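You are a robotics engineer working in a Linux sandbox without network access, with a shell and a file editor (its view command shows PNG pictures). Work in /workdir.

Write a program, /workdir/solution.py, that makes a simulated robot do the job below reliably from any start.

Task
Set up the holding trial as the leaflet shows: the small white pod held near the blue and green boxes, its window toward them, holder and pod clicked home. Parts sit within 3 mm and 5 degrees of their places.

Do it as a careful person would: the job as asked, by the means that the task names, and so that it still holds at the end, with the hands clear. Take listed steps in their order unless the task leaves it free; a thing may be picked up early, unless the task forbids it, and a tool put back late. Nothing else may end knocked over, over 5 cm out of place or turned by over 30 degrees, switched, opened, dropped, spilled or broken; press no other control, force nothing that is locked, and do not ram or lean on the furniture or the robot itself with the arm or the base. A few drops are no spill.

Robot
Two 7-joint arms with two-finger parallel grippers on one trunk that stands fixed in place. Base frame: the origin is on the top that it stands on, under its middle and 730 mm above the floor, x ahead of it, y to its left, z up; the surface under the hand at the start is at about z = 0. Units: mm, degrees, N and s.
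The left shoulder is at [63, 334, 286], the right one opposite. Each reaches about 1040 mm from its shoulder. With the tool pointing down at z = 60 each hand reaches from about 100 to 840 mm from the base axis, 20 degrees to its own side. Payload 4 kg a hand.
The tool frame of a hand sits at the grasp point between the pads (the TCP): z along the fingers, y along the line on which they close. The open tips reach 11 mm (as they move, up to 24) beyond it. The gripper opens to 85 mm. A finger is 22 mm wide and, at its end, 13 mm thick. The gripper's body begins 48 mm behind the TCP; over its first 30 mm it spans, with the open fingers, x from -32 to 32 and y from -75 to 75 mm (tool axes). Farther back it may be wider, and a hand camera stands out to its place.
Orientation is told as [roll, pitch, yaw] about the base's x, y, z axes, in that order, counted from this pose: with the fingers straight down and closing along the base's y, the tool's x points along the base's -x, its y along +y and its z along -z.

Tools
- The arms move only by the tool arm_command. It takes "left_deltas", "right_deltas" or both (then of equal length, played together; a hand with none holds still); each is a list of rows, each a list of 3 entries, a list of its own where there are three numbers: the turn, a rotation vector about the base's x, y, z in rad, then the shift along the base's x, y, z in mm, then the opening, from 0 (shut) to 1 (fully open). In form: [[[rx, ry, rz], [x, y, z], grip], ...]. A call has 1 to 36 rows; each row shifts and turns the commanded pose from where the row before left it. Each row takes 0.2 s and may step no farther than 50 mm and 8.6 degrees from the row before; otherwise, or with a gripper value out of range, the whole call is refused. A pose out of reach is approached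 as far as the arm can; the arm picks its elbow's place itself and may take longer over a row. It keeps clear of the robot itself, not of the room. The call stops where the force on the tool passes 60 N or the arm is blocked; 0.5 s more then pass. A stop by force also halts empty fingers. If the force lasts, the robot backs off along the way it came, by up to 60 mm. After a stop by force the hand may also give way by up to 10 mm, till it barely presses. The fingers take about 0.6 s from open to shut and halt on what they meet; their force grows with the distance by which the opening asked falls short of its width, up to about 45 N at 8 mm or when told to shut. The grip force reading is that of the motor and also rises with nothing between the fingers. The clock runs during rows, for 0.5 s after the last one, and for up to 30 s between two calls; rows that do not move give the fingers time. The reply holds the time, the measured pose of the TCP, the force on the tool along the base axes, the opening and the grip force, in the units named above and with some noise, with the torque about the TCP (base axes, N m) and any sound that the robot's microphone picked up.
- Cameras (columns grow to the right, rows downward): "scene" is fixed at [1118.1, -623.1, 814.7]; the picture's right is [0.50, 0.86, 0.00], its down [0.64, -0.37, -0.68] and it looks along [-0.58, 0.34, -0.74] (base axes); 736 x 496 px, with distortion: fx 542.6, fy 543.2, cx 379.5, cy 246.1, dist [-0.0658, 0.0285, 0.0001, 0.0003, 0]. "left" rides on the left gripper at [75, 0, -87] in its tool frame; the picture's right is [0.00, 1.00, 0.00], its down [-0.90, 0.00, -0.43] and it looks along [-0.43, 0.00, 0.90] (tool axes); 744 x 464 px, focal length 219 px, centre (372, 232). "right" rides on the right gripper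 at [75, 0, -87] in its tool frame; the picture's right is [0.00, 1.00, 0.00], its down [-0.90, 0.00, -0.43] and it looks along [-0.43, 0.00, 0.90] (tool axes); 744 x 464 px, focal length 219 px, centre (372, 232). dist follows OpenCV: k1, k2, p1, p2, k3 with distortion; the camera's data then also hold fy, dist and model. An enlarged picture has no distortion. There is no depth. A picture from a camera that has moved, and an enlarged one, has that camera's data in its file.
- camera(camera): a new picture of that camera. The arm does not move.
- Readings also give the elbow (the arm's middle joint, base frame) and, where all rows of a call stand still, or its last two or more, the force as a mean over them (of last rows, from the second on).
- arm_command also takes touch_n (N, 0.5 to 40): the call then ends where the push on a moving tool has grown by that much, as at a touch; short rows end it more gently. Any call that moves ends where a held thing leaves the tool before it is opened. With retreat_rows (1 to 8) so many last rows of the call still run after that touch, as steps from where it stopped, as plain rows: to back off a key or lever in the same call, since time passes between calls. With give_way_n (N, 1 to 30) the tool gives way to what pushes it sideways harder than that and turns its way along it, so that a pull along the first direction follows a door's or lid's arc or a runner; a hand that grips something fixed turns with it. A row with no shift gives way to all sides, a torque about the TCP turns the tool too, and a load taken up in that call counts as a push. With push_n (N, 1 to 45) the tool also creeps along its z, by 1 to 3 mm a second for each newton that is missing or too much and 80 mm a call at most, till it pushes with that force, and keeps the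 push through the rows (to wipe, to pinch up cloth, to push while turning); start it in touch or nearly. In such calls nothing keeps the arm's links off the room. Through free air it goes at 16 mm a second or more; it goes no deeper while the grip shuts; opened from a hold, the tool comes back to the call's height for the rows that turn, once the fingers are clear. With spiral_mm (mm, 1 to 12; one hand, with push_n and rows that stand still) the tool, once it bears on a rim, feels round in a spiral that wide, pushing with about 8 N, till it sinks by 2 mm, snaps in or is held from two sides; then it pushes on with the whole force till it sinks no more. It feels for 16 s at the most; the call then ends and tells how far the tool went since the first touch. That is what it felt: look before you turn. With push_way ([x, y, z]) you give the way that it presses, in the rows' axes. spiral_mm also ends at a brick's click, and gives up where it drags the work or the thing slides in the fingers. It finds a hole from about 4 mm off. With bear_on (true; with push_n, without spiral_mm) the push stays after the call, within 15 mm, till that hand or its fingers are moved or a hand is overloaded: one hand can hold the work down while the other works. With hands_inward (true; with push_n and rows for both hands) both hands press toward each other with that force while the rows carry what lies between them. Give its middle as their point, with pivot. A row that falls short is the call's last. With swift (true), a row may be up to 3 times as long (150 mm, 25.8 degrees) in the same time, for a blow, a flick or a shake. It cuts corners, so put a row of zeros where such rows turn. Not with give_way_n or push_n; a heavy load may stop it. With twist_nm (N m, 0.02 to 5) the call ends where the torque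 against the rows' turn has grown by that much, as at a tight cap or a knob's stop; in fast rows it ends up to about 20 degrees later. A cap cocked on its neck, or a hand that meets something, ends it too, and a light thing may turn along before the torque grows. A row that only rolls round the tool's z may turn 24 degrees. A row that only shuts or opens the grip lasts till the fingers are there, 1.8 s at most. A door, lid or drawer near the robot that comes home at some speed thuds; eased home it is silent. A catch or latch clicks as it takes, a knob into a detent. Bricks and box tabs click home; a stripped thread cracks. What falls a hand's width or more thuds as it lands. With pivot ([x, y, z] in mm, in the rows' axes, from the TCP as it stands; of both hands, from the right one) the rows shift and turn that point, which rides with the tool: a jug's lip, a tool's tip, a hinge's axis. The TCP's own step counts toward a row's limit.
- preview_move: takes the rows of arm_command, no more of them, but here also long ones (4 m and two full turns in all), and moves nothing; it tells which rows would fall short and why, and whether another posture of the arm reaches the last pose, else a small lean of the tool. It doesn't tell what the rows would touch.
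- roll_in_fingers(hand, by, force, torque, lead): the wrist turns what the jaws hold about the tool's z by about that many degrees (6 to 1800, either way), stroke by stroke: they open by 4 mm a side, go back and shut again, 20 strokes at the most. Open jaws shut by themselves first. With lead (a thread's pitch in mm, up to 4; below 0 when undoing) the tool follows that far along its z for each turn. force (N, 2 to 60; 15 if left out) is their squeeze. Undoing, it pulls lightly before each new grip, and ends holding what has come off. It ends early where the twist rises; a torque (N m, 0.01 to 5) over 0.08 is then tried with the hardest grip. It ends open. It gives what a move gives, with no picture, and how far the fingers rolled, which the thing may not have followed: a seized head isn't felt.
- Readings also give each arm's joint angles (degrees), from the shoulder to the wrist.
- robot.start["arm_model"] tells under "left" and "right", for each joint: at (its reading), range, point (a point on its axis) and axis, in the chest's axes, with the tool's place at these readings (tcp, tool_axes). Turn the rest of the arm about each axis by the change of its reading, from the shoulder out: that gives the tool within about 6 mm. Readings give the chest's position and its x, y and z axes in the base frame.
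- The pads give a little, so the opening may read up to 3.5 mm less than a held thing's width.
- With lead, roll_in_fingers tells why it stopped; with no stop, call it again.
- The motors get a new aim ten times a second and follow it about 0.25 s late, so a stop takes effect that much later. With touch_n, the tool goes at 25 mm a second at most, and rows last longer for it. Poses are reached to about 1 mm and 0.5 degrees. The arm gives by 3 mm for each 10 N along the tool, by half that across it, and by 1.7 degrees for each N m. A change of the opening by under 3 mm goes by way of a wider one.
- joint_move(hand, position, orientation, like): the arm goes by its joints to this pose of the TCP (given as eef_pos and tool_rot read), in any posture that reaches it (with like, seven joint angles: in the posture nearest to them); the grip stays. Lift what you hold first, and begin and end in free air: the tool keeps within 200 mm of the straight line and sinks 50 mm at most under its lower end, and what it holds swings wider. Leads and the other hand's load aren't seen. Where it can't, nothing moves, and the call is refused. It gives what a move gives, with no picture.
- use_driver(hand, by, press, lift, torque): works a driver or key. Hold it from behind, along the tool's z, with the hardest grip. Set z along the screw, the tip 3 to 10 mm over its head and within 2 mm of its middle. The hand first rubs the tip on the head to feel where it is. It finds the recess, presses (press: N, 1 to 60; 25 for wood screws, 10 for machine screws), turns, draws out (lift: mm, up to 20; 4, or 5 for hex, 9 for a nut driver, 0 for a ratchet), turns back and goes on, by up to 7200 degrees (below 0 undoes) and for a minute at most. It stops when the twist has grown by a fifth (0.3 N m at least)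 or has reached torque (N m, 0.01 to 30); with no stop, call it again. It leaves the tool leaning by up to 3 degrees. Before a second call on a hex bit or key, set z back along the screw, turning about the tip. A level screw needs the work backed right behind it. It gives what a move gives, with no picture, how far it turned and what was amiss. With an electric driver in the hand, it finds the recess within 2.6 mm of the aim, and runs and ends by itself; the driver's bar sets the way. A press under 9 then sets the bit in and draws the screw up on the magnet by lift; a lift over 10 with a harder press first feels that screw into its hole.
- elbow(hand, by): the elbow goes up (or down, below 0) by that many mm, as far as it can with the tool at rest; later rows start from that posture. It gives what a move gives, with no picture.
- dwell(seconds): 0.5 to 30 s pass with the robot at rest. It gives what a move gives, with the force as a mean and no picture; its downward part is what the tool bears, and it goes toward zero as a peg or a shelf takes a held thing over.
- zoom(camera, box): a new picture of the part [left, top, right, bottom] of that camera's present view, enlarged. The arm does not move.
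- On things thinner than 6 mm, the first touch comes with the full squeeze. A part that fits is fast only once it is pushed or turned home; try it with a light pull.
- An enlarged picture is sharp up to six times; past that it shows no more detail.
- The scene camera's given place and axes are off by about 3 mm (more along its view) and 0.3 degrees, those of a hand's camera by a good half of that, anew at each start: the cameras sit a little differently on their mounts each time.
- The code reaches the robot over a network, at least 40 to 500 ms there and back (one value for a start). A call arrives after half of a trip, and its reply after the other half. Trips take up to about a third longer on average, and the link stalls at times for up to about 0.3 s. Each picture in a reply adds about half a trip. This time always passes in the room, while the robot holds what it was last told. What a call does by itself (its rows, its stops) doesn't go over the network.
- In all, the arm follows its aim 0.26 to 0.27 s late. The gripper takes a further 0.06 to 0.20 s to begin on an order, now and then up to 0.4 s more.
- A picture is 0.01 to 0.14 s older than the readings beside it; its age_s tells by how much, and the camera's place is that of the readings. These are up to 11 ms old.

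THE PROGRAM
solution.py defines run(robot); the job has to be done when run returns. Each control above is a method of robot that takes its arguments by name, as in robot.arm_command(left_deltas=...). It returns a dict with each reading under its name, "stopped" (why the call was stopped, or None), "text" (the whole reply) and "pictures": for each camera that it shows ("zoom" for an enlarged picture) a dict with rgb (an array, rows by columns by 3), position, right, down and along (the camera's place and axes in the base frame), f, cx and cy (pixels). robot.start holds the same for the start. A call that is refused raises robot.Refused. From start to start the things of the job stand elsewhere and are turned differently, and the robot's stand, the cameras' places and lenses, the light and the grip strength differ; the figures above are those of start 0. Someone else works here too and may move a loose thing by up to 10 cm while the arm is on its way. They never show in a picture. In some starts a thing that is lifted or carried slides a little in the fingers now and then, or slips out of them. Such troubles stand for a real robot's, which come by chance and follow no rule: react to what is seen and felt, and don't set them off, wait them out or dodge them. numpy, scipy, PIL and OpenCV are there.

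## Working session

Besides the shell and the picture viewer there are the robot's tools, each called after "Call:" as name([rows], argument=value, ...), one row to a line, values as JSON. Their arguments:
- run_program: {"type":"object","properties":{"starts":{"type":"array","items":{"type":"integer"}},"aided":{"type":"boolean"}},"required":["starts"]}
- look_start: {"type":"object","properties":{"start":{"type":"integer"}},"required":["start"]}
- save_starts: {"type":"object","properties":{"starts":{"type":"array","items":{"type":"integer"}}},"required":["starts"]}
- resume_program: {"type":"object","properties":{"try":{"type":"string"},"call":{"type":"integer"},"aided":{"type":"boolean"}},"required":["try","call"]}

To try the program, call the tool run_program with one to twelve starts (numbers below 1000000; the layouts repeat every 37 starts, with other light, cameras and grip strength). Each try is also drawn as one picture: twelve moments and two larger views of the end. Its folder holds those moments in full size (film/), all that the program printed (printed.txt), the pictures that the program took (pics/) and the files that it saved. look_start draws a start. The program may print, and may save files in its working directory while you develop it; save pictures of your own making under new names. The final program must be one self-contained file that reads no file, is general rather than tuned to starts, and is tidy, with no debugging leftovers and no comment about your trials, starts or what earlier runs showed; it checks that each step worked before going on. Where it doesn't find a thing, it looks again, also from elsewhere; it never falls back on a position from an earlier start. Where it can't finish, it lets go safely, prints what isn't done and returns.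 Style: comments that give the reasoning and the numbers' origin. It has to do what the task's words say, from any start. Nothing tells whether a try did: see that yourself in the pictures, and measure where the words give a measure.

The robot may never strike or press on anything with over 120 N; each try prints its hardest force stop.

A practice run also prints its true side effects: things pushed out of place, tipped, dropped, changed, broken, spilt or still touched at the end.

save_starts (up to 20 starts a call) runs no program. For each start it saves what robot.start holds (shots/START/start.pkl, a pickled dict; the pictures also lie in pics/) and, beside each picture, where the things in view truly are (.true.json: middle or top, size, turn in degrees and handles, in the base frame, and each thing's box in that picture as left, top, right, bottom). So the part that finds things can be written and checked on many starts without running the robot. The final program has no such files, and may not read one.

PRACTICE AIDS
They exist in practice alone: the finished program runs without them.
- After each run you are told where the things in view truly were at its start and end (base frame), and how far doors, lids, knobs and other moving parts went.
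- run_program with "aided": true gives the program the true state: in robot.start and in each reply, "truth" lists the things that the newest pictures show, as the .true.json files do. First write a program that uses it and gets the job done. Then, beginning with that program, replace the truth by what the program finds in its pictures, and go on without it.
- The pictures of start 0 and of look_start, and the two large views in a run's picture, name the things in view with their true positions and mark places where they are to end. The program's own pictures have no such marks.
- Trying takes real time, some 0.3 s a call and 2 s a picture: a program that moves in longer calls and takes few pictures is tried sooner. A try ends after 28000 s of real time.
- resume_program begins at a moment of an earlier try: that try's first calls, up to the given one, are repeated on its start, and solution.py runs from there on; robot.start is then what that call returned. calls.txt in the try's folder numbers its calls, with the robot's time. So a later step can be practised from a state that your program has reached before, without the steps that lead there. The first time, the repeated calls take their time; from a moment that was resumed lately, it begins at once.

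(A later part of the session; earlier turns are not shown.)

```bash
cd /workdir && ls && wc -l src/*.py && cat build.sh && cat src/60_arm.py
```

```text
__pycache__
build.sh
dev
f_blue.png
f_green.png
f_green18.png
f_green3.png
f_holder.png
f_holder3.png
f_plate.png
f_pod.png
f_pod18.png
m0.png
m1.png
m2.png
mont.py
pics
runs
shots
show2.py
show_true.py
solution.py
src
src_023
src_025
src_027
src_030
start0
v.png
v2.png
  171 src/10_geometry.py
  210 src/20_shapes.py
  411 src/30_vision.py
   65 src/40_kinematics.py
  335 src/50_planning.py
  157 src/60_arm.py
  492 src/70_job.py
 1841 total
#!/bin/bash
cd /workdir
python3 - "$@" <<'P'
import glob,sys
parts=[open(f).read().strip('\n') for f in sorted(glob.glob('src/*.py'))+sys.argv[1:]]
open('solution.py','w').write('\n\n\n'.join(parts)+'\n')
P
python3 -m py_compile solution.py && wc -l solution.py
# --------------------------------------------------------------------------------- arm

MOST_ROWS = 36


def row(start, end, opening):
    return [turn_between(start, end).tolist(), (end[:3, 3] - start[:3, 3]).tolist(), opening]


class Arm:
    """Drives the right arm and takes pictures with its camera."""

    def __init__(self, robot):
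        self.robot, self.reply, self.model = robot, robot.start, Kinematics(robot.start)
        # Rows add to the commanded pose, about which the tool wanders by up to 1 mm.
        self.aim, self.opening = self.pose, WIDEST
        self.wide = robot.start["pictures"]["right"]
        self.mount = inverse(self.pose) @ camera_pose(self.wide)
        self.white = None
        self.snapped = False  # Whether a catch was last heard to take rather than to let go.

    @property
    def pose(self):
        return tool_pose(self.reply)

    @property
    def posture(self):
        return np.array(self.reply["right_joint angles"])

    @property
    def width(self):
        return self.reply["right_width"]

    def call(self, control, **arguments):
        """Uses one of the robot's moves. Returns why it was stopped, or None."""
        try:
            self.reply = getattr(self.robot, control)(**arguments)
        except self.robot.Refused as refusal:
            raise Setback(f"{control} was refused: {refusal}") from None
        for sound in re.findall("snap|pop", str(self.reply.get("heard"))):
            self.snapped = sound == "snap"
        if self.reply["stopped"]:
            self.aim = self.pose
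        return self.reply["stopped"]

    def run_rows(self, poses, **options):
        """One row to each of the poses. Returns why they were stopped, or None."""
        for first in range(0, len(poses), MOST_ROWS):
            path = [self.aim, *poses[first:first + MOST_ROWS]]
            rows = [row(a, b, self.opening / WIDEST) for a, b in itertools.pairwise(path)]
            self.aim = path[-1]
            if stopped := self.call("arm_command", right_deltas=rows, **options):
                return stopped

    def follow(self, *runs):
        """Goes through runs of poses in free air, at up to 140 mm a second."""
        poses = [self.aim]
        for run in runs:
            for pose in run:
                poses += list(line(poses[-1], pose, 28))
            poses.append(poses[-1])  # The arm is a row late; without a pause it cuts the corner.
        stopped = self.run_rows(poses[1:])
        if stopped and "left the tool" in stopped:
            raise Setback("the part has slipped out of the fingers")
        if stopped or np.linalg.norm(self.pose[:3, 3] - self.aim[:3, 3]) > 8:
            # The way back is known to be clear.
            got = np.argmin([len(line(pose, self.aim, 4)) for pose in poses])
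            self.run_rows([*line(self.aim, poses[got], 28), *poses[got::-1]])
            raise Setback(stopped or "the arm fell short")

    def feel(self, goal, force, step=4):
        """Goes straight to the goal, and tells whether a touch of that force ended it.

        The stop comes a row late, so the push grows by another 2 N for each mm of step.
        """
        way = unit(goal[:3, 3] - self.aim[:3, 3])
        if not self.run_rows(line(self.aim, goal, step), touch_n=force):
            return False
        # The commanded pose stays on the line, as far along it as the tool has got.
        self.aim = moved(goal, way * (way @ (self.pose[:3, 3] - goal[:3, 3])))
        return True

    def feel_round(self):
        """Slides the held part round on a rim till it sinks into the hole."""
        if not self.run_rows([self.aim] * 3, push_n=8, push_way=[0, 0, -1], spiral_mm=3):
            self.joint_move(self.pose, self.posture)  # The commanded pose has crept on unseen.

    def press(self, home):
        """Pushes down to the pose and past it till a catch takes, then eases off.

        Arm and fingers give 1 mm for 2 N. A catch needs about 14 N, and from about 18 N on the
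        part may slide in the fingers, so the push grows only as far as needed. Under it the arm
        also bends aside by up to 3 mm; each step takes that back, and is short while it lasts.
        """
        aside, depth = np.zeros(3), min(home[2, 3] - self.aim[2, 3], 0)
        while depth < 19:
            stopped = self.run_rows([moved(home, aside - depth * Z)] * 2)
            if stopped or self.reply["right_wrist_force"][2] > 26 or (self.snapped and depth > 2):
                break
            off = (self.pose - home)[:3, 3] * (1, 1, 0)
            aside = np.clip(aside - 0.7 * off, -4, 4)
            depth += 2 if np.linalg.norm(off) < 0.7 else 0.6
        self.run_rows(line(self.aim, self.pose, 5))

    def open_to(self, width):
        self.opening = min(width, WIDEST)
        self.run_rows([self.aim])

    def joint_move(self, tool, posture):
        angles = Rotation.from_matrix(tool[:3, :3] @ DOWN).as_euler("xyz", degrees=True)
        stopped = self.call("joint_move", hand="right", position=tool[:3, 3].tolist(),
                            orientation=angles.tolist(), like=posture.tolist())
        if stopped:
            raise Setback(stopped)
        self.aim = tool

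    def take_posture(self, tool):
        """Goes to the pose by the joints, with the elbow straight up as the plans assume."""
        self.joint_move(tool, self.model.solve(tool[None])[0][0])

    def raise_elbow(self):
        """Rows let the elbow drift aside; this brings it back with the tool at rest."""
        if abs(self.posture[2]) > 12:
            self.call("elbow", hand="right", by=200)

    def make_room(self):
        """Lifts both hands above the leaflet, and parks the left one before its own column."""
        left = tool_pose(self.reply, "left")
        parked = frame(left[:3, :3], self.model.base * (1, -1, 1) + (360, -30, 350))
        raised = moved(self.aim, max(350 - self.aim[2, 3], 0) * Z)
        count = len(line(left, parked, 40)) + 3
        rows = [[[0, 0, 0], ((end - start)[:3, 3] / count).tolist(), 1]
                for start, end in ((left, parked), (self.aim, raised))]
        self.aim = raised
        self.call("arm_command", left_deltas=rows[:1] * count, right_deltas=rows[1:] * count)

    def look(self, points=None):
        """A view from the hand at rest: the whole picture, or enlarged to hold the points."""
        self.call("dwell", seconds=0.5)
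        tool = self.pose
        camera = tool @ self.mount
        if points is None:
            picture = self.robot.camera(camera="right")["pictures"]["right"]
            self.white = white_of(picture["rgb"])
        else:
            whole = View(self.wide, camera, None)
            pixels = np.clip(whole.project(points), 0, whole.size)
            share = np.clip((np.ptp(pixels, axis=0) / whole.size).max(), 1 / 6, 1)  # Sharp to 6x.
            half = share * whole.size / 2
            middle = np.clip((pixels.min(0) + pixels.max(0)) / 2, half, whole.size - half)
            part = np.r_[middle - half, middle + half].round().astype(int).tolist()
            picture = self.robot.zoom(camera="right", box=part)["pictures"]["zoom"]
        # The camera doesn't see itself or its bracket, the gripper's last two boxes.
        hand = gripper_boxes(self.width)[:-2]
        joints = self.model.forward(self.posture[None])[1][0]
        upper_arm = np.linspace(joints[1], joints[3], 8)[:, None] + box(55, 55, 55)
        return View(picture, camera, self.white, [(tool, hand), (np.eye(4), upper_arm)])
```

```bash
cd /workdir && cat src/70_job.py
```

```text
# --------------------------------------------------------------------------------- job

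THERE = 0.25  # The least match at which a thing counts as seen.
DECIDED = 60  # The lead in evidence, as mm of edge, that settles which way round a part is.
PROVEN = 240  # More evidence than chance edges give, such as the table's or a shadow's.
SEATED = (2.4, 3.5)  # mm and degrees: inside the task's 3 and 5 by more than a fit errs.
JUST_SEATED = (3.0, 4.5)
MOST_STEPS, MOST_SETBACKS, MOST_DEAD_ENDS = 120, 20, 3  # A smooth run takes ten steps.

# Rounds of overview poses: the bearing from the arm's column, the distance from it, and the
# way that the picture's top points (0 is outward). The fingers hide its lower half, and
# turned sideways it spans the whole reach.
OVERVIEWS = [[(-45, 400, 90), (-10, 400, 90), (15, 400, -90), (50, 400, -90)],
             [(65, 330, 75), (30, 300, 0), (-15, 330, 0), (-30, 480, -90), (-70, 330, 90)],
             [(-30, 500, 90), (0, 520, -60), (30, 450, 120), (50, 330, 90)]]


def around(shape, pose, margin):
    """The corners of a thing's box, widened by the margin."""
    return apply(pose, corners(widened(shape.bounds, margin)))


def borne_out(fit):
    """Whether a thing is just where it was expected. Deep shade spoils colours, but not edges."""
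    return fit.match > THERE or fit.edge_share > 2 * THERE


class Job:
    """The steps of the job, each of which checks its result or raises a Setback."""

    def __init__(self, robot):
        self.arm = Arm(robot)
        self.room = Room(self.arm.model)
        self.poses = self.room.poses
        self.leads = {}  # For each thing, other poses at which the overview may have seen it.
        self.falls = {}  # Where the hand was when it lost a part that is still to be picked up.
        self.doubted = {PLATE, *PARTS}  # Things that need a close look before they are relied on.
        self.clicked = set()
        self.seatings = dict.fromkeys(PARTS, 0)
        self.inspected = False  # Whether all has been looked over since the last grip.
        # The part in the hand, its pose in the tool frame, and its width between the fingers.
        self.held, self.hold, self.span = None, None, None

    # Getting about

    def travel(self, goal, opening=WIDEST):
        """Takes the empty hand to the goal; the fingers take the opening once they are up."""
        load = [(np.eye(4), gripper_boxes(width)) for width in (self.arm.opening, opening)]
        up, across, down = self.room.route(self.arm.aim, goal, load, HEADROOM)
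        self.arm.follow(up)
        self.arm.opening = opening
        self.arm.follow(across)
        self.arm.raise_elbow()
        with contextlib.suppress(Setback):  # It only tidies the posture, with the tool at rest.
            self.arm.take_posture(across[-1])
        if across[-1][2, 3] > goal[2, 3]:
            self.arm.follow(down)

    def carry(self, target):
        """Takes the held part to just over the target, and returns its pose there."""
        heights = np.arange(20, 80, 5)
        poses = moved(target, np.outer(heights, Z))
        clear = self.room.clearance(poses, [(np.eye(4), self.held.boxes)])
        above = poses[np.argmax(clear >= min(14, clear.max()))]
        load = [(np.eye(4), gripper_boxes(self.span)), (self.hold, self.held.boxes)]
        self.arm.follow(*self.room.low_route(self.arm.aim, above @ inverse(self.hold), load))
        self.arm.raise_elbow()
        return above

    # Looking

    def add_views(self, shape, pose, views, count):
        """Adds close views of a thing, each from a new side, and tells whether there are count."""
        for _ in range(count - len(views)):
            used = [view.camera for view in views]
            tools = self.room.viewpoints(shape, pose, self.arm.mount, self.arm.posture, used)
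            for tool in tools[:5]:
                with contextlib.suppress(Setback):
                    self.travel(tool)
                    views.append(self.arm.look(around(shape, pose, 14)))
                    break
        if len(views) < 2:
            raise Setback(f"the {shape.name} can't be seen from close by")
        return len(views) == count

    def overview(self, stage):
        """Looks over the table from high up, and finds all that is not where it was."""
        views = []
        for bearing, distance, heading in OVERVIEWS[stage]:
            eye = self.arm.model.base + turn(Z, bearing) @ (distance, 0, 465)
            tool = frame(turn(Z, bearing + heading) @ DOWNWARD, eye) @ inverse(self.arm.mount)
            with contextlib.suppress(Setback):  # The views overlap, so one may be left out.
                (self.travel if self.poses else self.arm.take_posture)(tool)
                views.append(self.arm.look())
        if not views:
            raise Setback("the hand can't get up for an overview")
        for shape in ({PLATE, LEAFLET} | self.exposed()) & set(self.poses):
            fit = Fit(shape, self.poses[shape], views, self.room.solids(shape))
            if fit.match < THERE and fit.in_view > 0.3:
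                del self.poses[shape]
                self.doubted.add(shape)
        places = self.room.places
        places = places[np.linalg.norm(places - self.arm.model.base, axis=1) < 1000]
        for shape in (PLATE, LEAFLET):
            if shape not in self.poses:
                self.spot(shape, views, places)
        if PLATE not in self.poses:
            return
        self.room.chart(views)
        # Parts are sought where the hand can get at them: ahead of the mast, clear of the robot.
        rooms = np.min([distance_to(places, *solid) for solid in self.room.robot], axis=0)
        table = places[(self.room.inland(places) > -30) & (places[:, 0] > 0) & (rooms > 65)]
        for part in PARTS:
            if part not in self.poses:
                places = table
                if stage > 0 or part in self.falls:
                    places = np.vstack([table, self.room.perches(part)])
                if part in self.falls:  # Its bounce and someone's shove take it no farther.
                    away = np.linalg.norm((places - self.falls[part])[:, :2], axis=1)
                    places = places[away < 350]
                self.spot(part, views, places)

    def survey(self):
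        """Takes overviews till the plate is found, and the leaflet if it is anywhere near."""
        for stage in range(len(OVERVIEWS)):
            self.overview(stage)
            if PLATE in self.poses and LEAFLET in self.poses:
                return
        if PLATE not in self.poses:
            raise DeadEnd("the plate is not to be seen")

    def spot(self, shape, views, places):
        """Searches overviews for a thing. It takes the best fit, and keeps the others as leads."""
        others, count = self.room.solids(), {LEAFLET: 20, POD: 12}.get(shape, 4)
        trials = standing(shape, sightings(shape, views, others, places, count))
        # A part may also have stayed in its seat, or halfway in.
        guesses = [moved(self.room.place(shape), 5 * Z)] if shape in PARTS else []
        found = []
        for fit in search(shape, views, others, trials, count + 4, guesses):
            fresh = all(shape.error(fit.pose, other.pose)[0] > 30 for other in found)
            if fresh and fit.match > THERE / 2 and fit.in_view > 0.4:
                found.append(fit)
        found.sort(key=lambda fit: fit.match < THERE)
        self.leads[shape] = [fit.pose for fit in found[:3]]
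        if found and found[0].match >= THERE:
            self.poses[shape] = self.leads[shape].pop(0)
            self.doubted.add(shape)

    def calibrate(self):
        """Fits the camera's true place on the hand, and the plate's pose, from four sides."""
        views, pose = [], self.poses[PLATE]
        self.add_views(PLATE, pose, views, 4)
        others = self.room.solids(PLATE)
        # The plate lies flat on the surface that the base frame starts from.
        heading = np.degrees(np.arctan2(pose[1, 0], pose[0, 0]))
        pose = frame(turn(Z, heading), pose[:3, 3] * (1, 1, 0))
        mount, leeway = self.arm.mount, (0.05, 0.05, 3, 10, 10, 0.1)
        for reaches in (12, 10, 8, 6, 4, 3, 2, 1.2), (3, 2, 1.2, 1.2, 0.8, 0.8):
            pose, correction = refine(PLATE, pose, views, others, reaches, leeway, mount=True)
            mount = mount @ correction
        if min(Fit(PLATE, pose, [view], others).match for view in views) < 2 * THERE:
            del self.poses[PLATE]
            raise Setback("the plate is not where it seemed to be")
        self.poses[PLATE], self.arm.mount = pose, mount
        self.doubted.discard(PLATE)

    def examine(self, part, pose):
        """The part's exact pose, if it is near this one.

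        It is looked at from two sides, and from more till it is clear which way round it is.
        """
        others, seated = self.room.solids(part), self.near_seat(part)
        views, least = [], 0 if seated else PROVEN
        for count in (2, 3, 4):
            if not self.add_views(part, pose, views, count):
                break
            key = apply(pose, part.key_point)
            # A seat hides much of a part but leaves it little play, so that is tried first.
            fits = variants(part, pose, views, others, SNUG) if seated else []
            if not fits or fits[0].match < 1.6 * THERE:
                floors = {0, max(0, round(lowest(pose, part.boxes)))}
                trials = standing(part, [(*key[:2], floor) for floor in floors])
                fits = search(part, views, others, trials, guesses=[pose])
            if fits and THERE / 2 < fits[0].match < 1.6 * THERE:
                fits = search(part, views, others, leaning(part, key), guesses=[fits[0].pose])
            if not fits or fits[0].match < THERE:
                raise Setback(f"the {part.name} is not there")
            best, pose = fits[0], fits[0].pose
            rivals = [fit.evidence for fit in fits if part.error(fit.pose, pose)[1] > 30]
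            if best.in_view > 0.6 and best.evidence > max(max(rivals, default=0) + DECIDED, least):
                break
        afloat = self.room.clearance(pose[None], [(np.eye(4), part.boxes)], part)[0] > 12
        if afloat or best.evidence < least:
            raise Setback(f"what looked like the {part.name} is some other thing")
        return pose

    def find(self, part):
        """Makes sure of the part's pose, with new overviews if it is not where it was."""
        for stage in range(len(OVERVIEWS) + 1):
            while part in self.poses or self.leads.get(part):
                guess = self.poses[part] if part in self.poses else self.leads[part].pop(0)
                with contextlib.suppress(Setback):
                    self.poses[part], self.leads[part] = self.examine(part, guess), []
                    self.doubted.discard(part)
                    return
                self.poses.pop(part, None)
            if stage < len(OVERVIEWS):
                self.overview(stage)
            if PLATE in self.doubted:
                raise Setback("the plate has moved")
        raise DeadEnd(f"the {part.name} is not to be found")

    def confirm(self, shape, pose):
        """The thing's pose by a picture from where the hand is, if that is close to this one."""
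        view, others = self.arm.look(around(shape, pose, 10)), self.room.solids(shape)
        if self.held:
            others.append((self.arm.pose @ self.hold, self.held.boxes))
            if Fit(shape, pose, [view], others).in_view < 0.15:
                return pose  # The held part hides it; then the touch will tell.
        fitted = refine(shape, pose, [view], others, (3, 2, 1.2, 0.8), SNUG)
        if not borne_out(Fit(shape, fitted, [view], others)) or shape.error(fitted, pose)[0] > 4:
            self.doubted.add(shape)
            raise Setback(f"the {shape.name} is not where it should be")
        return fitted

    def check_grip(self):
        # The pads give, so the opening may read up to 3.5 mm less than the part's width.
        if not -4 < self.arm.width - self.span < 3:
            raise Setback(f"the {self.held.name} is not squarely between the fingers")

    def measure_hold(self):
        """Fits the held part's pose in the hand."""
        self.check_grip()
        part = self.held
        views = [self.arm.look(around(part, self.arm.pose @ self.hold, 12))]
        tool, others = self.arm.pose, self.room.solids()
        before, closing = tool @ self.hold, abs(self.hold[1, :3]) > 0.9
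        loose = np.r_[np.where(closing, 10, 0.4), np.where(closing, 0.5, 10)]
        tries = [(before, [0.4] * 6), (before, loose)]
        tries += [(guess, loose) for guess in slides(part, before, tool, views, others)]
        fits = [Fit(part, refine(part, guess, views, others, (2, 1.2, 0.8, 0.6), leeway),
                    views, others) for guess, leeway in tries]

        def worth(fit):
            # The few spots in view say little. A freer fit gains up to 6 % of edges by chance.
            chance = 0 if fit is fits[0] else 0.06
            return fit.edge_share / (doubt(sum(part.error(fit.pose, before))) + chance)

        possible = [fit for fit in fits if fits_in(part, fit.pose, others, 4)]
        best = max(possible, key=worth, default=fits[0])
        self.check_grip()
        if not borne_out(best):
            raise Setback(f"the {part.name} can't be made out in the hand")
        self.hold = inverse(tool) @ best.pose

    # Handling

    def pick(self, part, width, grasp):
        self.room.tried[part].append(grasp)
        self.travel(self.poses[part] @ grasp @ BACK, min(width + PLAY, WIDEST))
        # Someone may have moved it while the arm was on its way.
        self.poses[part] = self.confirm(part, self.poses[part])
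        tool = self.poses[part] @ grasp
        self.arm.follow([tool @ BACK])
        if self.arm.feel(tool, 6):
            self.arm.follow([tool @ BACK])
            raise Setback(f"the fingers met something on their way round the {part.name}")
        self.held, self.hold, self.span = part, inverse(grasp), width
        self.inspected = False
        self.arm.open_to(0)
        self.check_grip()
        # The fingers centre the part and square it; the rest is as the hand came to stand.
        off = inverse(tool) @ self.arm.pose
        pivot = turn(Y, np.degrees(turn_between(np.eye(4), off)[1]))
        self.hold = inverse(grasp @ frame(pivot, off[:3, 3] * (1, 0, 1)))
        del self.poses[part]
        self.clicked.discard(part)
        self.arm.snapped = False
        self.arm.follow([moved(self.arm.aim, LIFT * Z)])
        self.falls.pop(part, None)
        self.measure_hold()

    def can_let_go(self, tool):
        """Whether a planned pose will still do, now that the part has shifted in the fingers."""
        return np.isfinite(self.room.strain(tool[None], self.span, self.held, slack=1)[0])

    def release(self):
        self.poses[self.held] = self.arm.pose @ self.hold
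        self.held = None
        self.arm.open_to(self.span + PLAY)
        self.arm.feel(self.arm.aim @ BACK, 10)

    def lower(self):
        """Lowers the held part till it bears on something, and lets go."""
        start, height = self.arm.aim, lowest(self.arm.pose @ self.hold, self.held.boxes)
        if not self.arm.feel(moved(start, -(height + 30) * Z), 3, step=2):
            self.arm.follow([start])
            raise Setback(f"there is nothing under the {self.held.name}")
        self.doubted.add(self.held)
        self.release()

    def set_down(self, target):
        """Puts the held part on the table."""
        self.carry(target)
        with contextlib.suppress(Setback):  # The touch finds the table even if the look fails.
            self.measure_hold()
        tool = target @ inverse(self.hold)
        if self.can_let_go(tool):
            self.arm.follow([moved(tool, 18 * Z)])
        self.lower()

    def insert(self, target):
        """Seats the held part, lets go and looks whether it sits right."""
        part, parent = self.held, SEATS[self.held][0]
        for _ in range(4):
            above = self.carry(target)
            self.measure_hold()  # It may have slid on the way.
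            if parent.error(self.confirm(parent, self.poses[parent]), self.poses[parent])[0] > 2:
                self.doubted.add(parent)
                raise Setback(f"the {parent.name} has moved")
            if not self.can_let_go(target @ inverse(self.hold)):
                raise Setback(f"the {part.name} has slid too far in the fingers")
            self.arm.follow([above @ inverse(self.hold)])
            if self.push_home(target):
                break
            self.arm.follow([moved(self.arm.aim, LIFT * Z)])
        else:
            raise Setback(f"the {part.name} doesn't go into the {parent.name}")
        self.release()
        self.seatings[part] += 1
        if self.arm.snapped:
            self.clicked.add(part)
        self.poses[part] = self.confirm(part, target)

    def push_home(self, target):
        """Lowers the held part into its seat, and tells whether it has got there."""
        part = self.held

        def height():
            return (self.arm.pose @ self.hold)[2, 3] - target[2, 3]

        self.arm.feel(moved(target, -5 * Z) @ inverse(self.hold), 5, step=1.5)
        # The holes have 0.5 mm of play and no chamfers, less than the arm's own error.
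        if height() > DEPTHS[part] - 3:
            self.check_grip()
            self.arm.feel_round()
        self.measure_hold()
        if part not in CLICKING:
            return self.sits(part, self.arm.pose @ self.hold)
        if height() < DEPTHS[part] - 3:
            # A catch holds the part as it leans when it takes, so it is first set straight.
            tool = target @ inverse(self.hold)
            self.arm.follow([moved(tool, max(height(), 0) * Z)])
            self.arm.press(tool)
        return self.arm.snapped

    def free_hand(self):
        """After a setback: sets down what is still held, and draws the hand back."""
        for last_try in (False, False, False, True):
            part = self.held
            if not part:
                return
            self.arm.open_to(0)
            if part in self.poses or self.arm.width < 10:  # It was never lifted, or it has fallen.
                if part not in self.poses:
                    self.falls[part] = self.arm.pose[:3, 3]
                self.held = None
                self.arm.open_to(max(self.arm.width, self.span) + PLAY)
                self.arm.feel(self.arm.aim @ BACK, 10)
            elif last_try:  # There is no way to the bare table, so it goes on what is below it.
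                self.lower()
            else:
                now, self.span = self.arm.pose @ self.hold, self.arm.width
                stops = self.room.stops(part, now)
                plan = self.room.cheapest(part, self.span, inverse(self.hold)[None], [0], stops)
                with contextlib.suppress(Setback):
                    self.set_down(plan[2] if plan else now)

    # The whole

    def sits(self, part, pose):
        """Whether that pose is the part's place, by the plate and by what it sits in."""
        errors = [part.error(pose, self.room.place(part))]
        if part is HOLDER and POD not in self.clicked:
            # Its lean shifts the pod, which has another 0.6 mm of play in the cup.
            distance, angle = POD.error(pose @ frame(place=SEATS[POD][1]), self.room.place(POD))
            errors.append((distance + 0.6, angle))
        # Seating a part over and over has its own risks, so then less of a margin will do.
        limits = SEATED if self.seatings[part] < 3 else JUST_SEATED
        in_seat = np.less(part.error(pose, self.room.seat(part)), JUST_SEATED).all()
        return in_seat and np.less(errors, limits).all()

    def near_seat(self, part):
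        return (part in self.poses and SEATS[part][0] in self.poses
                and np.less(part.error(self.poses[part], self.room.seat(part)), 5).all())

    def exposed(self):
        """The parts with no other in them. One that sits right vouches for the one it hides."""
        return set(PARTS) - {SEATS[part][0] for part in PARTS if self.near_seat(part)}

    def done(self, part):
        parent = SEATS[part][0]
        return (part in self.poses and part not in self.doubted and parent in self.poses
                and (parent is PLATE or self.done(parent))
                and (part in self.clicked or part not in CLICKING)
                and self.sits(part, self.poses[part]))

    def undone(self):
        return [part for part in PARTS if not self.done(part)]

    def move_aside(self, part, waiting=()):
        """Takes the part to a stop. If it is hemmed in, the parts next to it go first."""
        while True:
            pose, waiting = self.poses[part], {part, *waiting}
            if plan := self.room.transfer(part, grasps_of(part), self.room.stops(part, pose)):
                self.pick(part, *plan[:2])
                self.set_down(plan[2])
                return
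            gaps = {other: gap(pose[None], part.boxes, self.poses[other], other.boxes)[0]
                    for other in self.exposed() & set(self.poses) - waiting}
            if min(gaps.values(), default=np.inf) > 60:
                raise DeadEnd(f"the {part.name} can't be gripped where it is")
            neighbour = min(gaps, key=gaps.get)
            self.find(neighbour)
            self.move_aside(neighbour, waiting)
            waiting.add(neighbour)
            self.find(part)

    def step(self, part):
        """Takes the part to its seat or, if no grasp does for both, to a stop on the way."""
        self.find(part)
        if self.undone()[:1] != [part]:
            return  # The search has shown something else amiss, or this part is home after all.
        for other in PARTS:
            # A part that is in this one, or on its seat, has to go first.
            ways = np.array([moved(self.poses[part], 15 * Z), moved(self.room.seat(part), 15 * Z)])
            if other is not part and other in self.poses and other is not SEATS[part][0]:
                if gap(ways, part.boxes, self.poses[other], other.boxes).min() < 0:
                    self.find(other)
                    self.move_aside(other)
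                    return
        if plan := self.room.transfer(part, self.room.seating_grips(part), self.room.seats(part)):
            self.pick(part, *plan[:2])
            self.insert(plan[2])
        else:
            self.move_aside(part)

    def work(self):
        """Goes on till all four parts have been seen home, or too much has gone wrong."""
        lost, setbacks, dead_ends = True, 0, 0
        for _ in range(MOST_STEPS):
            try:
                self.free_hand()
                if lost or PLATE not in self.poses:
                    self.survey()
                    lost = False
                if PLATE in self.doubted:
                    self.calibrate()
                if self.undone():
                    self.step(self.undone()[0])
                elif self.inspected:
                    return
                else:
                    self.doubted |= self.exposed()
                    self.inspected = True
            except DeadEnd as dead_end:
                print("Dead end:", dead_end)
                lost, dead_ends = True, dead_ends + 1
            except Setback as setback:
                print("Setback:", setback)
                self.doubted |= self.exposed()
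                lost, setbacks = True, setbacks + 1
            if setbacks == MOST_SETBACKS or dead_ends == MOST_DEAD_ENDS:
                return

    def withdraw(self):
        """Lets go of what may still be held, and lifts the hand well clear."""
        with contextlib.suppress(Setback):
            self.free_hand()
            load = [(np.eye(4), gripper_boxes(self.arm.opening))]
            self.arm.follow([self.room.raised(self.arm.aim, load, 300)])


def run(robot):
    job = Job(robot)
    try:
        job.arm.make_room()
        job.work()
    finally:
        job.withdraw()
        for part in job.undone():
            print(f"Not done: the {part.name} was not seen home in the {SEATS[part][0].name}.")
```

```bash
cd /workdir && cat src/50_planning.py src/40_kinematics.py
```

```text
# ---------------------------------------------------------------------------- planning

MAT = 4  # The parts mat is this thick; the fingers treat the whole table as that high.
HEADROOM = 135  # The empty hand travels above the tallest part, wherever that has been put.
PLAY = 14  # The fingers open this much wider than the part, to go round it or to let go.
BACK = frame(place=(0, 0, -60))  # From a grasp to where the fingers are clear of the part.
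LIFT = 30  # A gripped part first rises this far: out of the deepest hole, 18 mm.
STEEPEST = 62  # Tilted farther from straight down, the hand's body is too near the table.
CAMERA = (75, 0, -87)  # The hand camera's place in the tool frame, by the robot's manual.

# A camera that looks straight down, with the top of its picture toward x.
DOWNWARD = np.array([[0, -1, 0], [-1, 0, 0], [0, 0, -1.0]])


def tilt(tools):
    return np.degrees(np.arccos(np.clip(-tools[..., 2, 2], -1, 1)))


@functools.cache
def grasps_of(part):
    """For each way to close on the part: its width, tool poses in its frame and their costs."""
    sets = []
    for axis, held in part.grips:
        width = held[1, axis] - held[0, axis]
        closing, along = np.eye(3)[axis], np.eye(3)[axis - 1]
        square = np.c_[np.cross(closing, along), closing, along]
        rotations = turn(closing, np.arange(0, 360, 10)) @ square
        rotations = np.concatenate([rotations, rotations @ turn(Z, 180)])
        deepest = 0.6 * np.delete(held[1] - held[0], axis).min()
        tips = [(aside, 0, depth - finger_reach(width))
                for aside in (0, -10, 10, -22, 22) for depth in np.linspace(-deepest, deepest, 13)]
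        poses = (frame(rotations, held.mean(0))[:, None] @ frame(place=tips)).reshape(-1, 4, 4)
        pad = apply(poses, [(x, 0, finger_reach(width) - z)
                            for x in range(-10, 11, 4) for z in range(1, 38, 2)])
        touching = ((pad >= held[0]) & (pad <= held[1])).all(2)
        area = 4 * 2 * touching.sum(1)
        centre = (pad * touching[..., None]).sum(1) / np.maximum(touching.sum(1), 1)[:, None]
        # A wide contact holds best, and one in line with the part's middle pushes it straight.
        lever = np.linalg.norm((centre - part.middle) * (1, 1, 0.2), axis=1)
        # Seen straight along its axis, a part doesn't show how it pivots in the fingers.
        end_on = ramp(unit(apply(poses, CAMERA) - part.middle)[:, 2], 0.95, 0.99)
        costs, keep = 500 / np.maximum(area, 1) + lever / 8 + 2 * end_on, area >= 56
        for boxes, least in ((gripper_boxes(width)[2:], 5), (gripper_boxes(width + 6)[:2], 1.5),
                             (swept_gripper(width + PLAY), 1.5)):
            keep[keep] = gap(poses[keep], boxes, np.eye(4), part.boxes) > least
        sets.append((width, poses[keep], costs[keep]))
    return sets


def bottom(tools, load):
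    """The height of a load's lowest corner at each tool pose."""
    return np.min([lowest(tools @ offset, boxes) for offset, boxes in load], axis=0)


def swept_gripper(width):
    """The room that the gripper passes through on its way from BACK."""
    return gripper_boxes(width) + [BACK[:3, 3], (0, 0, 0)]


class Room:
    """Where things stand, and the viewpoints, grasps and ways that keep clear of them.

    A load is what moves with the tool: a list of (pose in the tool frame, boxes).
    """

    def __init__(self, model):
        self.model, self.poses = model, {}
        self.places = model.base + (350, 50, 0) + flat_grid(640, 8)  # All that the hand reaches.
        # At first the table is only known to be where the robot stands.
        self.outline = ConvexHull(model.base[:2] * [(1, 1), (1, -1), (0, 0)])
        self.bare = np.zeros((0, 3))  # Places at which a part stands flat.
        self.tried = {part: [] for part in PARTS}  # The grasps so far; a new try prefers others.
        column, parked_arm = box(46, 46, (0, 340)), box((-60, 460), (-110, 70), (280, 800))
        mast = np.array([box(80, 80, (0, 130)), box(25, 25, (0, 900))])
        self.robot = [(frame(place=model.base), column[None]), (np.eye(4), mast),
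                      (frame(place=model.base * (1, -1, 1)), np.array([column, parked_arm]))]

    def solids(self, *without):
        """The known things, and the robot's own columns, mast and left arm."""
        return self.robot + [(pose, shape.boxes) for shape, pose in self.poses.items()
                             if shape not in without]

    def seat(self, part):
        parent, origin = SEATS[part]
        return self.poses[parent] @ frame(place=origin)

    def place(self, shape):
        """The seat as it is when the parts under it sit dead true."""
        if shape is PLATE:
            return self.poses[PLATE]
        parent, origin = SEATS[shape]
        return self.place(parent) @ frame(place=origin)

    def chart(self, views):
        """Adds what overviews show of the table to its outline, and notes the bare places."""
        white, even = ground(views, self.solids(), self.places, self.poses[PLATE][:3, 3])
        known = np.vstack([self.outline.points[self.outline.vertices], self.places[white, :2]])
        self.outline = ConvexHull(known)
        # The dark mat looks like the floor, so it is told by lying within the outline.
        self.bare = self.places[even & (self.inland(self.places) > 50)][::3]

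    def inland(self, points):
        """How far in from the table's edge the points lie."""
        sides = self.outline.equations
        return -(points[..., :2] @ sides[:, :2].T + sides[:, 2]).max(-1)

    def perches(self, part):
        """Places on and against the plate and the earlier parts, where this one may land."""
        near = self.places[np.linalg.norm(self.places - self.poses[PLATE][:3, 3], axis=1) < 140]
        points = np.concatenate([near + height * Z for height in range(16, 120, 18)])
        gaps = np.min([distance_to(points, self.place(shape), shape.boxes)
                       for shape in [PLATE] + PARTS[:PARTS.index(part)]], axis=0)
        return points[(gaps > 0) & (gaps < 10)]

    def clearance(self, tools, load, *without):
        """The least gap, up to 40 mm, between the load at each tool pose and all else."""
        least = np.full(len(tools), 40.0)
        for offset, boxes in load:
            poses = tools @ offset
            least = np.minimum(least, lowest(poses, boxes) - MAT)
            for pose, solid in self.solids(*without):
                near = gap(poses, hull(boxes), pose, hull(solid)) < least
                if near.any():
                    least[near] = np.minimum(least[near], gap(poses[near], boxes, pose, solid))
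        return least

    def reach(self, tools, seeds=None):
        """As Kinematics.solve, but the margin also counts the links' room, 3 mm like a degree."""
        postures, margin = self.model.solve(tools, seeds)
        joints = self.model.forward(postures)[1]
        links = np.concatenate([np.linspace(joints[:, 3], joints[:, end], 8) for end in (1, 5)])
        # The links are 92 mm thick, and the robot won't move them within 40 mm of itself.
        limits = [(solid, 100) for solid in self.robot[1:]]
        if LEAFLET in self.poses:
            limits.append(((self.poses[LEAFLET], LEAFLET.boxes), 72))
        for solid, least in limits:
            margin = np.minimum(margin, (distance_to(links, *solid).min(0) - least) / 3)
        return postures, margin

    def strain(self, tools, width, part, slack=0):
        """What it costs to grip or let go of the part at each tool pose; infinite if it can't be.

        slack: 0 for a plan, and 1 to carry it out when the part has shifted in the fingers.
        """
        costs, able = tilt(tools) / 10, tilt(tools) < STEEPEST + 4 * slack
        if able.any():
            hand = np.concatenate([gripper_boxes(width)[:2], swept_gripper(width + PLAY)])
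            room = self.clearance(tools[able], [(np.eye(4), hand)], part)
            # What stands beside the table is unknown, so the wrist had better stay over it.
            overhang = -self.inland(apply(tools[able], -self.model.wrist_length * Z))
            costs[able] += 3 * ramp(room, 10, 0) + 3 * ramp(overhang, 0, 120)
            able[able] = room > 2 - 2 * slack
        for way in (tools, tools @ BACK, moved(tools, LIFT * Z)):
            if able.any():
                margin = self.reach(way[able])[1]
                costs[able] += ramp(margin, 8, 0) + 10 * ramp(margin, 0, -SPARE)
                able[able] = margin > -SPARE + 1.5 * (1 - slack)
        return np.where(able, costs, np.inf)

    def cheapest(self, part, width, grasps, costs, targets):
        """The best of the grasps with the best of the targets: (cost, grasp, target), or None.

        targets: poses for the part, and their costs.
        """
        tools = (targets[0][:, None] @ grasps).reshape(-1, 4, 4)
        costs = np.add.outer(targets[1], costs).ravel()
        hopes = np.where(tilt(tools) < STEEPEST, costs + tilt(tools) / 10, np.inf)
        order, best = np.argsort(hopes)[:min(np.isfinite(hopes).sum(), 4000)], (np.inf, None)
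        for first in range(0, len(order), 250):
            batch = order[first:first + 250]
            if hopes[batch[0]] > best[0] - 1:
                break
            totals = costs[batch] + self.strain(tools[batch], width, part)
            best = min(best, (totals.min(), batch[totals.argmin()]), key=lambda entry: entry[0])
        if best[1] is not None:
            return best[0], grasps[best[1] % len(grasps)], targets[0][best[1] // len(grasps)]

    def transfer(self, part, grips, targets):
        """How to take the part to one of the targets: (width, grasp, target), or None."""
        plans = []
        for width, grasps, costs in grips:
            costs = costs + self.strain(self.poses[part] @ grasps, width, part)
            for tried in self.tried[part]:
                costs += 1.5 * (angle_between(grasps, tried) < 25)
            able = np.isfinite(costs)
            plan = self.cheapest(part, width, grasps[able], costs[able], targets)
            if plan:
                plans.append((plan[0], width, *plan[1:]))
        return min(plans, key=lambda plan: plan[0])[1:] if plans else None

    def seating_grips(self, part):
        """The grasps by which the part may be seated, as grasps_of gives them.

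        Gripped over its tabs or from aside the holder pivots, so those are its last resort.
        """
        if part is not HOLDER or len(self.tried[part]) > 4:
            return grasps_of(part)
        width, grasps, costs = grasps_of(part)[1]
        return [(width, grasps[tilt(grasps) < 45], costs[tilt(grasps) < 45])]

    def seats(self, part):
        """The part's poses in its seat, as targets."""
        return self.seat(part) @ part.same, np.zeros(len(part.same))

    def prospects(self, part, poses):
        """What it costs to seat the part from each pose: 30 if that takes another stop."""
        best = np.full(len(poses), 30.0)
        for width, grasps, costs in self.seating_grips(part):
            costs = costs + self.strain(self.place(part) @ grasps, width, part)
            tools = poses[:, None] @ grasps
            fair = (tilt(tools) < STEEPEST) & (lowest(tools, gripper_boxes(width)) > MAT + 2)
            # Only ten of the likeliest grasps are checked; chance spreads them out.
            hopes = np.where(fair, costs + 4 * RANDOM.random(len(costs)), np.inf)
            picks = np.argsort(hopes)[:, :10]
            strains = self.strain((poses[:, None] @ grasps[picks]).reshape(-1, 4, 4), width, part)
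            best = np.minimum(best, (costs[picks] + strains.reshape(picks.shape)).min(1))
        return best

    def stops(self, part, now):
        """Targets on the bare table, in easy reach on the part's way from here to its place."""
        spots = self.bare[abs(np.linalg.norm(self.bare - self.model.base, axis=1) - 490) < 190]
        rooms = np.min([distance_to(spots + 15 * Z, *solid) for solid in self.solids(part)], axis=0)
        detours = sum(np.linalg.norm(spots - end[:3, 3], axis=1) for end in (now, self.place(part)))
        # A part that slips out on its way may bounce 130 mm, so the table's edge is shunned.
        costs = detours / 200 + 4 * ramp(rooms, 140, 60) + 4 * ramp(self.inland(spots), 170, 70)
        chosen = []
        for index in np.argsort(costs):
            apart = all(np.linalg.norm(spots[index] - spots[other]) > 100 for other in chosen)
            if len(chosen) < 4 and apart and rooms[index] > part.radius + 10:
                chosen.append(index)
        turned = part.resting(np.array([turn(Z, heading) @ rest for rest in part.rests
                                        for heading in range(0, 360, 30)]))
        poses = moved(turned, spots[chosen, None]).reshape(-1, 4, 4)
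        # Upright is best. Failing that, another face should come down, to get on from there.
        prices = 5 * (1 - poses[:, 2, 2]) + 3 * (poses[:, 2, :3] @ now[2, :3] > 0.9)
        prices += np.repeat(costs[chosen], len(turned)) + self.prospects(part, poses)
        prices += RANDOM.random(len(poses))
        return (poses[:, None] @ part.same).reshape(-1, 4, 4), np.repeat(prices, len(part.same))

    def viewpoints(self, shape, pose, mount, posture, used):
        """Tool poses for a close look, the best first, unlike the camera poses used so far."""
        middle, cameras, costs = apply(pose, shape.middle), [], []
        for slant, distance in itertools.product((-45, -30, -15, 20, 35, 50), (220, 280, 350)):
            # The fingers begin just under the picture's centre, so the thing must be above it.
            above = np.degrees(np.arcsin(shape.radius / distance)) - 3
            headings = turn(Z, np.arange(0, 360, 30))
            eyes = middle + distance * headings @ turn(Y, -slant) @ Z
            cameras += list(frame(headings @ turn(Y, above - slant) @ DOWNWARD, eyes))
            costs += [distance / 100 + abs(abs(slant) - 35) / 20] * len(eyes)
        cameras, costs = np.array(cameras), np.array(costs)
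        tools, eyes, hand = cameras @ inverse(mount), cameras[:, :3, 3], gripper_boxes(WIDEST)
        postures, margin = self.reach(tools)
        room = self.clearance(tools, [(np.eye(4), hand)])
        able = (margin > 3) & (room > 30) & (lowest(tools, hand) > HEADROOM)
        # Beside the table there may be a chair or other furniture, which only a high hand clears.
        over_table = self.inland(apply(tools, corners(hull(hand)[0]))).min(1) > -40
        able &= over_table | (lowest(tools, hand) > 300)
        points = apply(pose, shape.sparse[0][::3])
        costs += 8 * hidden(points, eyes[:, None], self.solids(shape)).mean(1)
        costs += abs(postures - posture).max(1) / 150
        for camera in used:
            cosine = unit(eyes - middle) @ unit(camera[:3, 3] - middle)
            apart = np.degrees(np.arccos(np.clip(cosine, -1, 1)))
            able &= apart > 10
            costs += 6 * np.exp(-(apart / 35) ** 2)
            costs += 2 * np.exp(-(angle_between(cameras, camera) / 60) ** 2)
        return tools[able][costs[able].argsort()]

    def route(self, start, goal, load, floor):
        """Three runs of poses: up, across as little above the floor level as may be, and down."""
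        best, most = None, 1
        for level in range(floor, floor + 220, 15):
            tops = [self.raised(end, load, level) for end in (start, goal)]
            for across in self.crossings(*tops):
                room = self.clearance(across, load).min()
                if room > most + 2 and bottom(across, load).min() > floor - 8:
                    best, most = [tops[0][None], across, goal[None]], room
                if most > 18:
                    return best
        if best is None:
            raise Setback("there is no clear way for the hand")
        return best

    def low_route(self, start, goal, load):
        """Runs of poses that keep low over open table, and rise only before what is in the way.

        The lower a part is carried, the less it bounces if it slips out.
        """
        up, across, down = self.route(start, goal, load, LIFT)
        low = moved(across, np.outer(LIFT - bottom(across, load), Z))
        free = (self.clearance(low, load) > 25) & (self.reach(low)[1] > 0)
        if free[:2].all() and not free.all():
            stage = low[free.argmin() - 1]
            with contextlib.suppress(Setback):
                return self.route(start, stage, load, LIFT) + self.route(stage, goal, load, LIFT)
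        return [up, across, down]

    def raised(self, tool, load, level):
        """The pose with the load up at that level: straight up if it can be, else aslant.

        If there is no way up, it is the pose as it is.
        """
        rise = level - bottom(tool, load)
        if rise <= 0:
            return tool
        inward = unit((self.model.base - tool[:3, 3]) * (1, 1, 0))
        sides = turn(Z, (0, 180, 90, -90, 45, -45, 135, -135)) @ inward
        backward = -tool[:3, 2] / max(-tool[2, 2], 0.3)  # The way that the fingers came.
        ways = np.vstack([Z] + [Z + slant * sides for slant in (0.3, 0.6, 1)] + [backward])
        tops, now = moved(tool, rise * ways), self.clearance(tool[None], load)[0]
        best, most = tool, min(now - 0.5, 0)
        for top in tops[self.reach(tops)[1] > -SPARE]:
            room = self.clearance(line(tool, top, 8), load).min()
            if room >= min(now - 0.5, 6):
                return top
            if room > most:
                best, most = top, room
        return best

    def crossings(self, start, goal):
        """Ways from one pose to the other within reach: straight, then as the joints swing.

        The hand turns as the joints do, since the short way round may be past a joint's stop.
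        """
        ends, margins = self.reach(np.array([start, goal]))
        swing, distance = abs(ends[1] - ends[0]).max(), np.linalg.norm((goal - start)[:3, 3])
        postures = np.linspace(*ends, int(max(swing / 6, distance / 25)) + 2)
        swung = self.model.forward(postures)[0]
        swung[0], swung[-1] = start, goal
        straight = frame(swung[:, :3, :3], np.linspace(start[:3, 3], goal[:3, 3], len(swung)))
        # An arm that has got outside the limits has to be let back in.
        least = np.linspace(np.clip(margins[0] - 1, -40, -SPARE), -SPARE, len(swung))
        for poses in (straight, swung):
            if (self.reach(poses, postures)[1] > least).all():
                yield poses
# -------------------------------------------------------------------------- kinematics

DOWN = np.diag([-1.0, 1.0, -1.0])  # The tool's axes when all three angles read 0.

# Joint 1 keeps the arm ahead of the robot's mast.
# Joints 4 and 6 keep off the stretched poses, where the arm can't follow a straight line.
# Joint 7 keeps off its stops, since near them the robot swings the elbow down sideways.
LOWEST = np.array([-120, -60, -170, 16, -150, 14, -158])
HIGHEST = np.array([88, 110, 170, 141, 150, 113, 158])
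SPARE = 4  # Degrees from these limits to the nearest true stop.


def tool_pose(reply, hand="right"):
    angles = Rotation.from_euler("xyz", reply[hand + "_tool_rot"], degrees=True)
    return frame(angles.as_matrix() @ DOWN, reply[hand + "_eef_pos"])


class Kinematics:
    """The right arm's model. Postures are arrays of seven joint angles, in stacks."""

    def __init__(self, start):
        model = start["arm_model"]["right"]
        chest = frame(np.array(start["chest axes"]).T, start["chest position"])
        self.zero = np.array(model["at"])
        self.points = apply(chest, model["point"])
        self.axes = unit(np.array(model["axis"]) @ chest[:3, :3].T)
        self.tool = chest @ frame(np.array(model["tool_axes"]).T, model["tcp"])
        self.base = self.points[0] * (1, 1, 0)
        self.wrist_length = np.linalg.norm(self.tool[:3, 3] - self.points[5])

    def forward(self, postures):
        """The tool's poses, and the joints' places and axes."""
        chain, points, axes = np.eye(4), [], []
        for point, axis, angles in zip(self.points, self.axes, (postures - self.zero).T):
            rotation = turn(axis, angles)
            chain = chain @ frame(rotation, point - rotation @ point)
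            points.append(apply(chain, point))
            axes.append(chain[..., :3, :3] @ axis)
        return chain @ self.tool, np.stack(points, -2), np.stack(axes, -2)

    def solve(self, poses, seeds=None):
        """Postures with the elbow straight up (joint 3 at 0), and how far inside the limits.

        That margin is in degrees, and below 0 for a pose out of reach.
        """
        if seeds is None:
            wrist = apply(poses, -self.wrist_length * Z) - self.base
            seeds = np.tile([0.0, 35, 0, 85, 0, 60, 0], (len(poses), 1))
            seeds[:, 0] = np.degrees(np.arctan2(wrist[:, 1], wrist[:, 0]) * self.axes[0, 2])
            tools, _, axes = self.forward(seeds)
            seeds[:, 6] = np.degrees((turn_between(tools, poses) * axes[:, 6]).sum(1))
        postures, free = np.array(seeds, float), [0, 1, 3, 4, 5, 6]
        lever = 300.0  # mm that count like a radian: about the hand's length.
        for _ in range(16):
            tools, points, axes = self.forward(postures)
            error = np.c_[turn_between(tools, poses) * lever, poses[:, :3, 3] - tools[:, :3, 3]]
            swing = np.cross(axes, tools[:, None, :3, 3] - points)
            slopes = np.concatenate([axes * lever, swing], axis=2)[:, free]
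            damped = slopes @ np.swapaxes(slopes, 1, 2) + 100 * np.eye(6)
            step = np.degrees(np.linalg.solve(damped, slopes @ error[..., None])[..., 0])
            postures[:, free] += step / np.maximum(1, abs(step).max(1, keepdims=True) / 25)
            postures[:, 3] = np.maximum(postures[:, 3], 5)
        postures = (postures + 180) % 360 - 180
        margin = np.minimum(postures - LOWEST, HIGHEST - postures).min(1)
        return postures, np.where(np.linalg.norm(error, axis=1) < 1, margin, -99)
```

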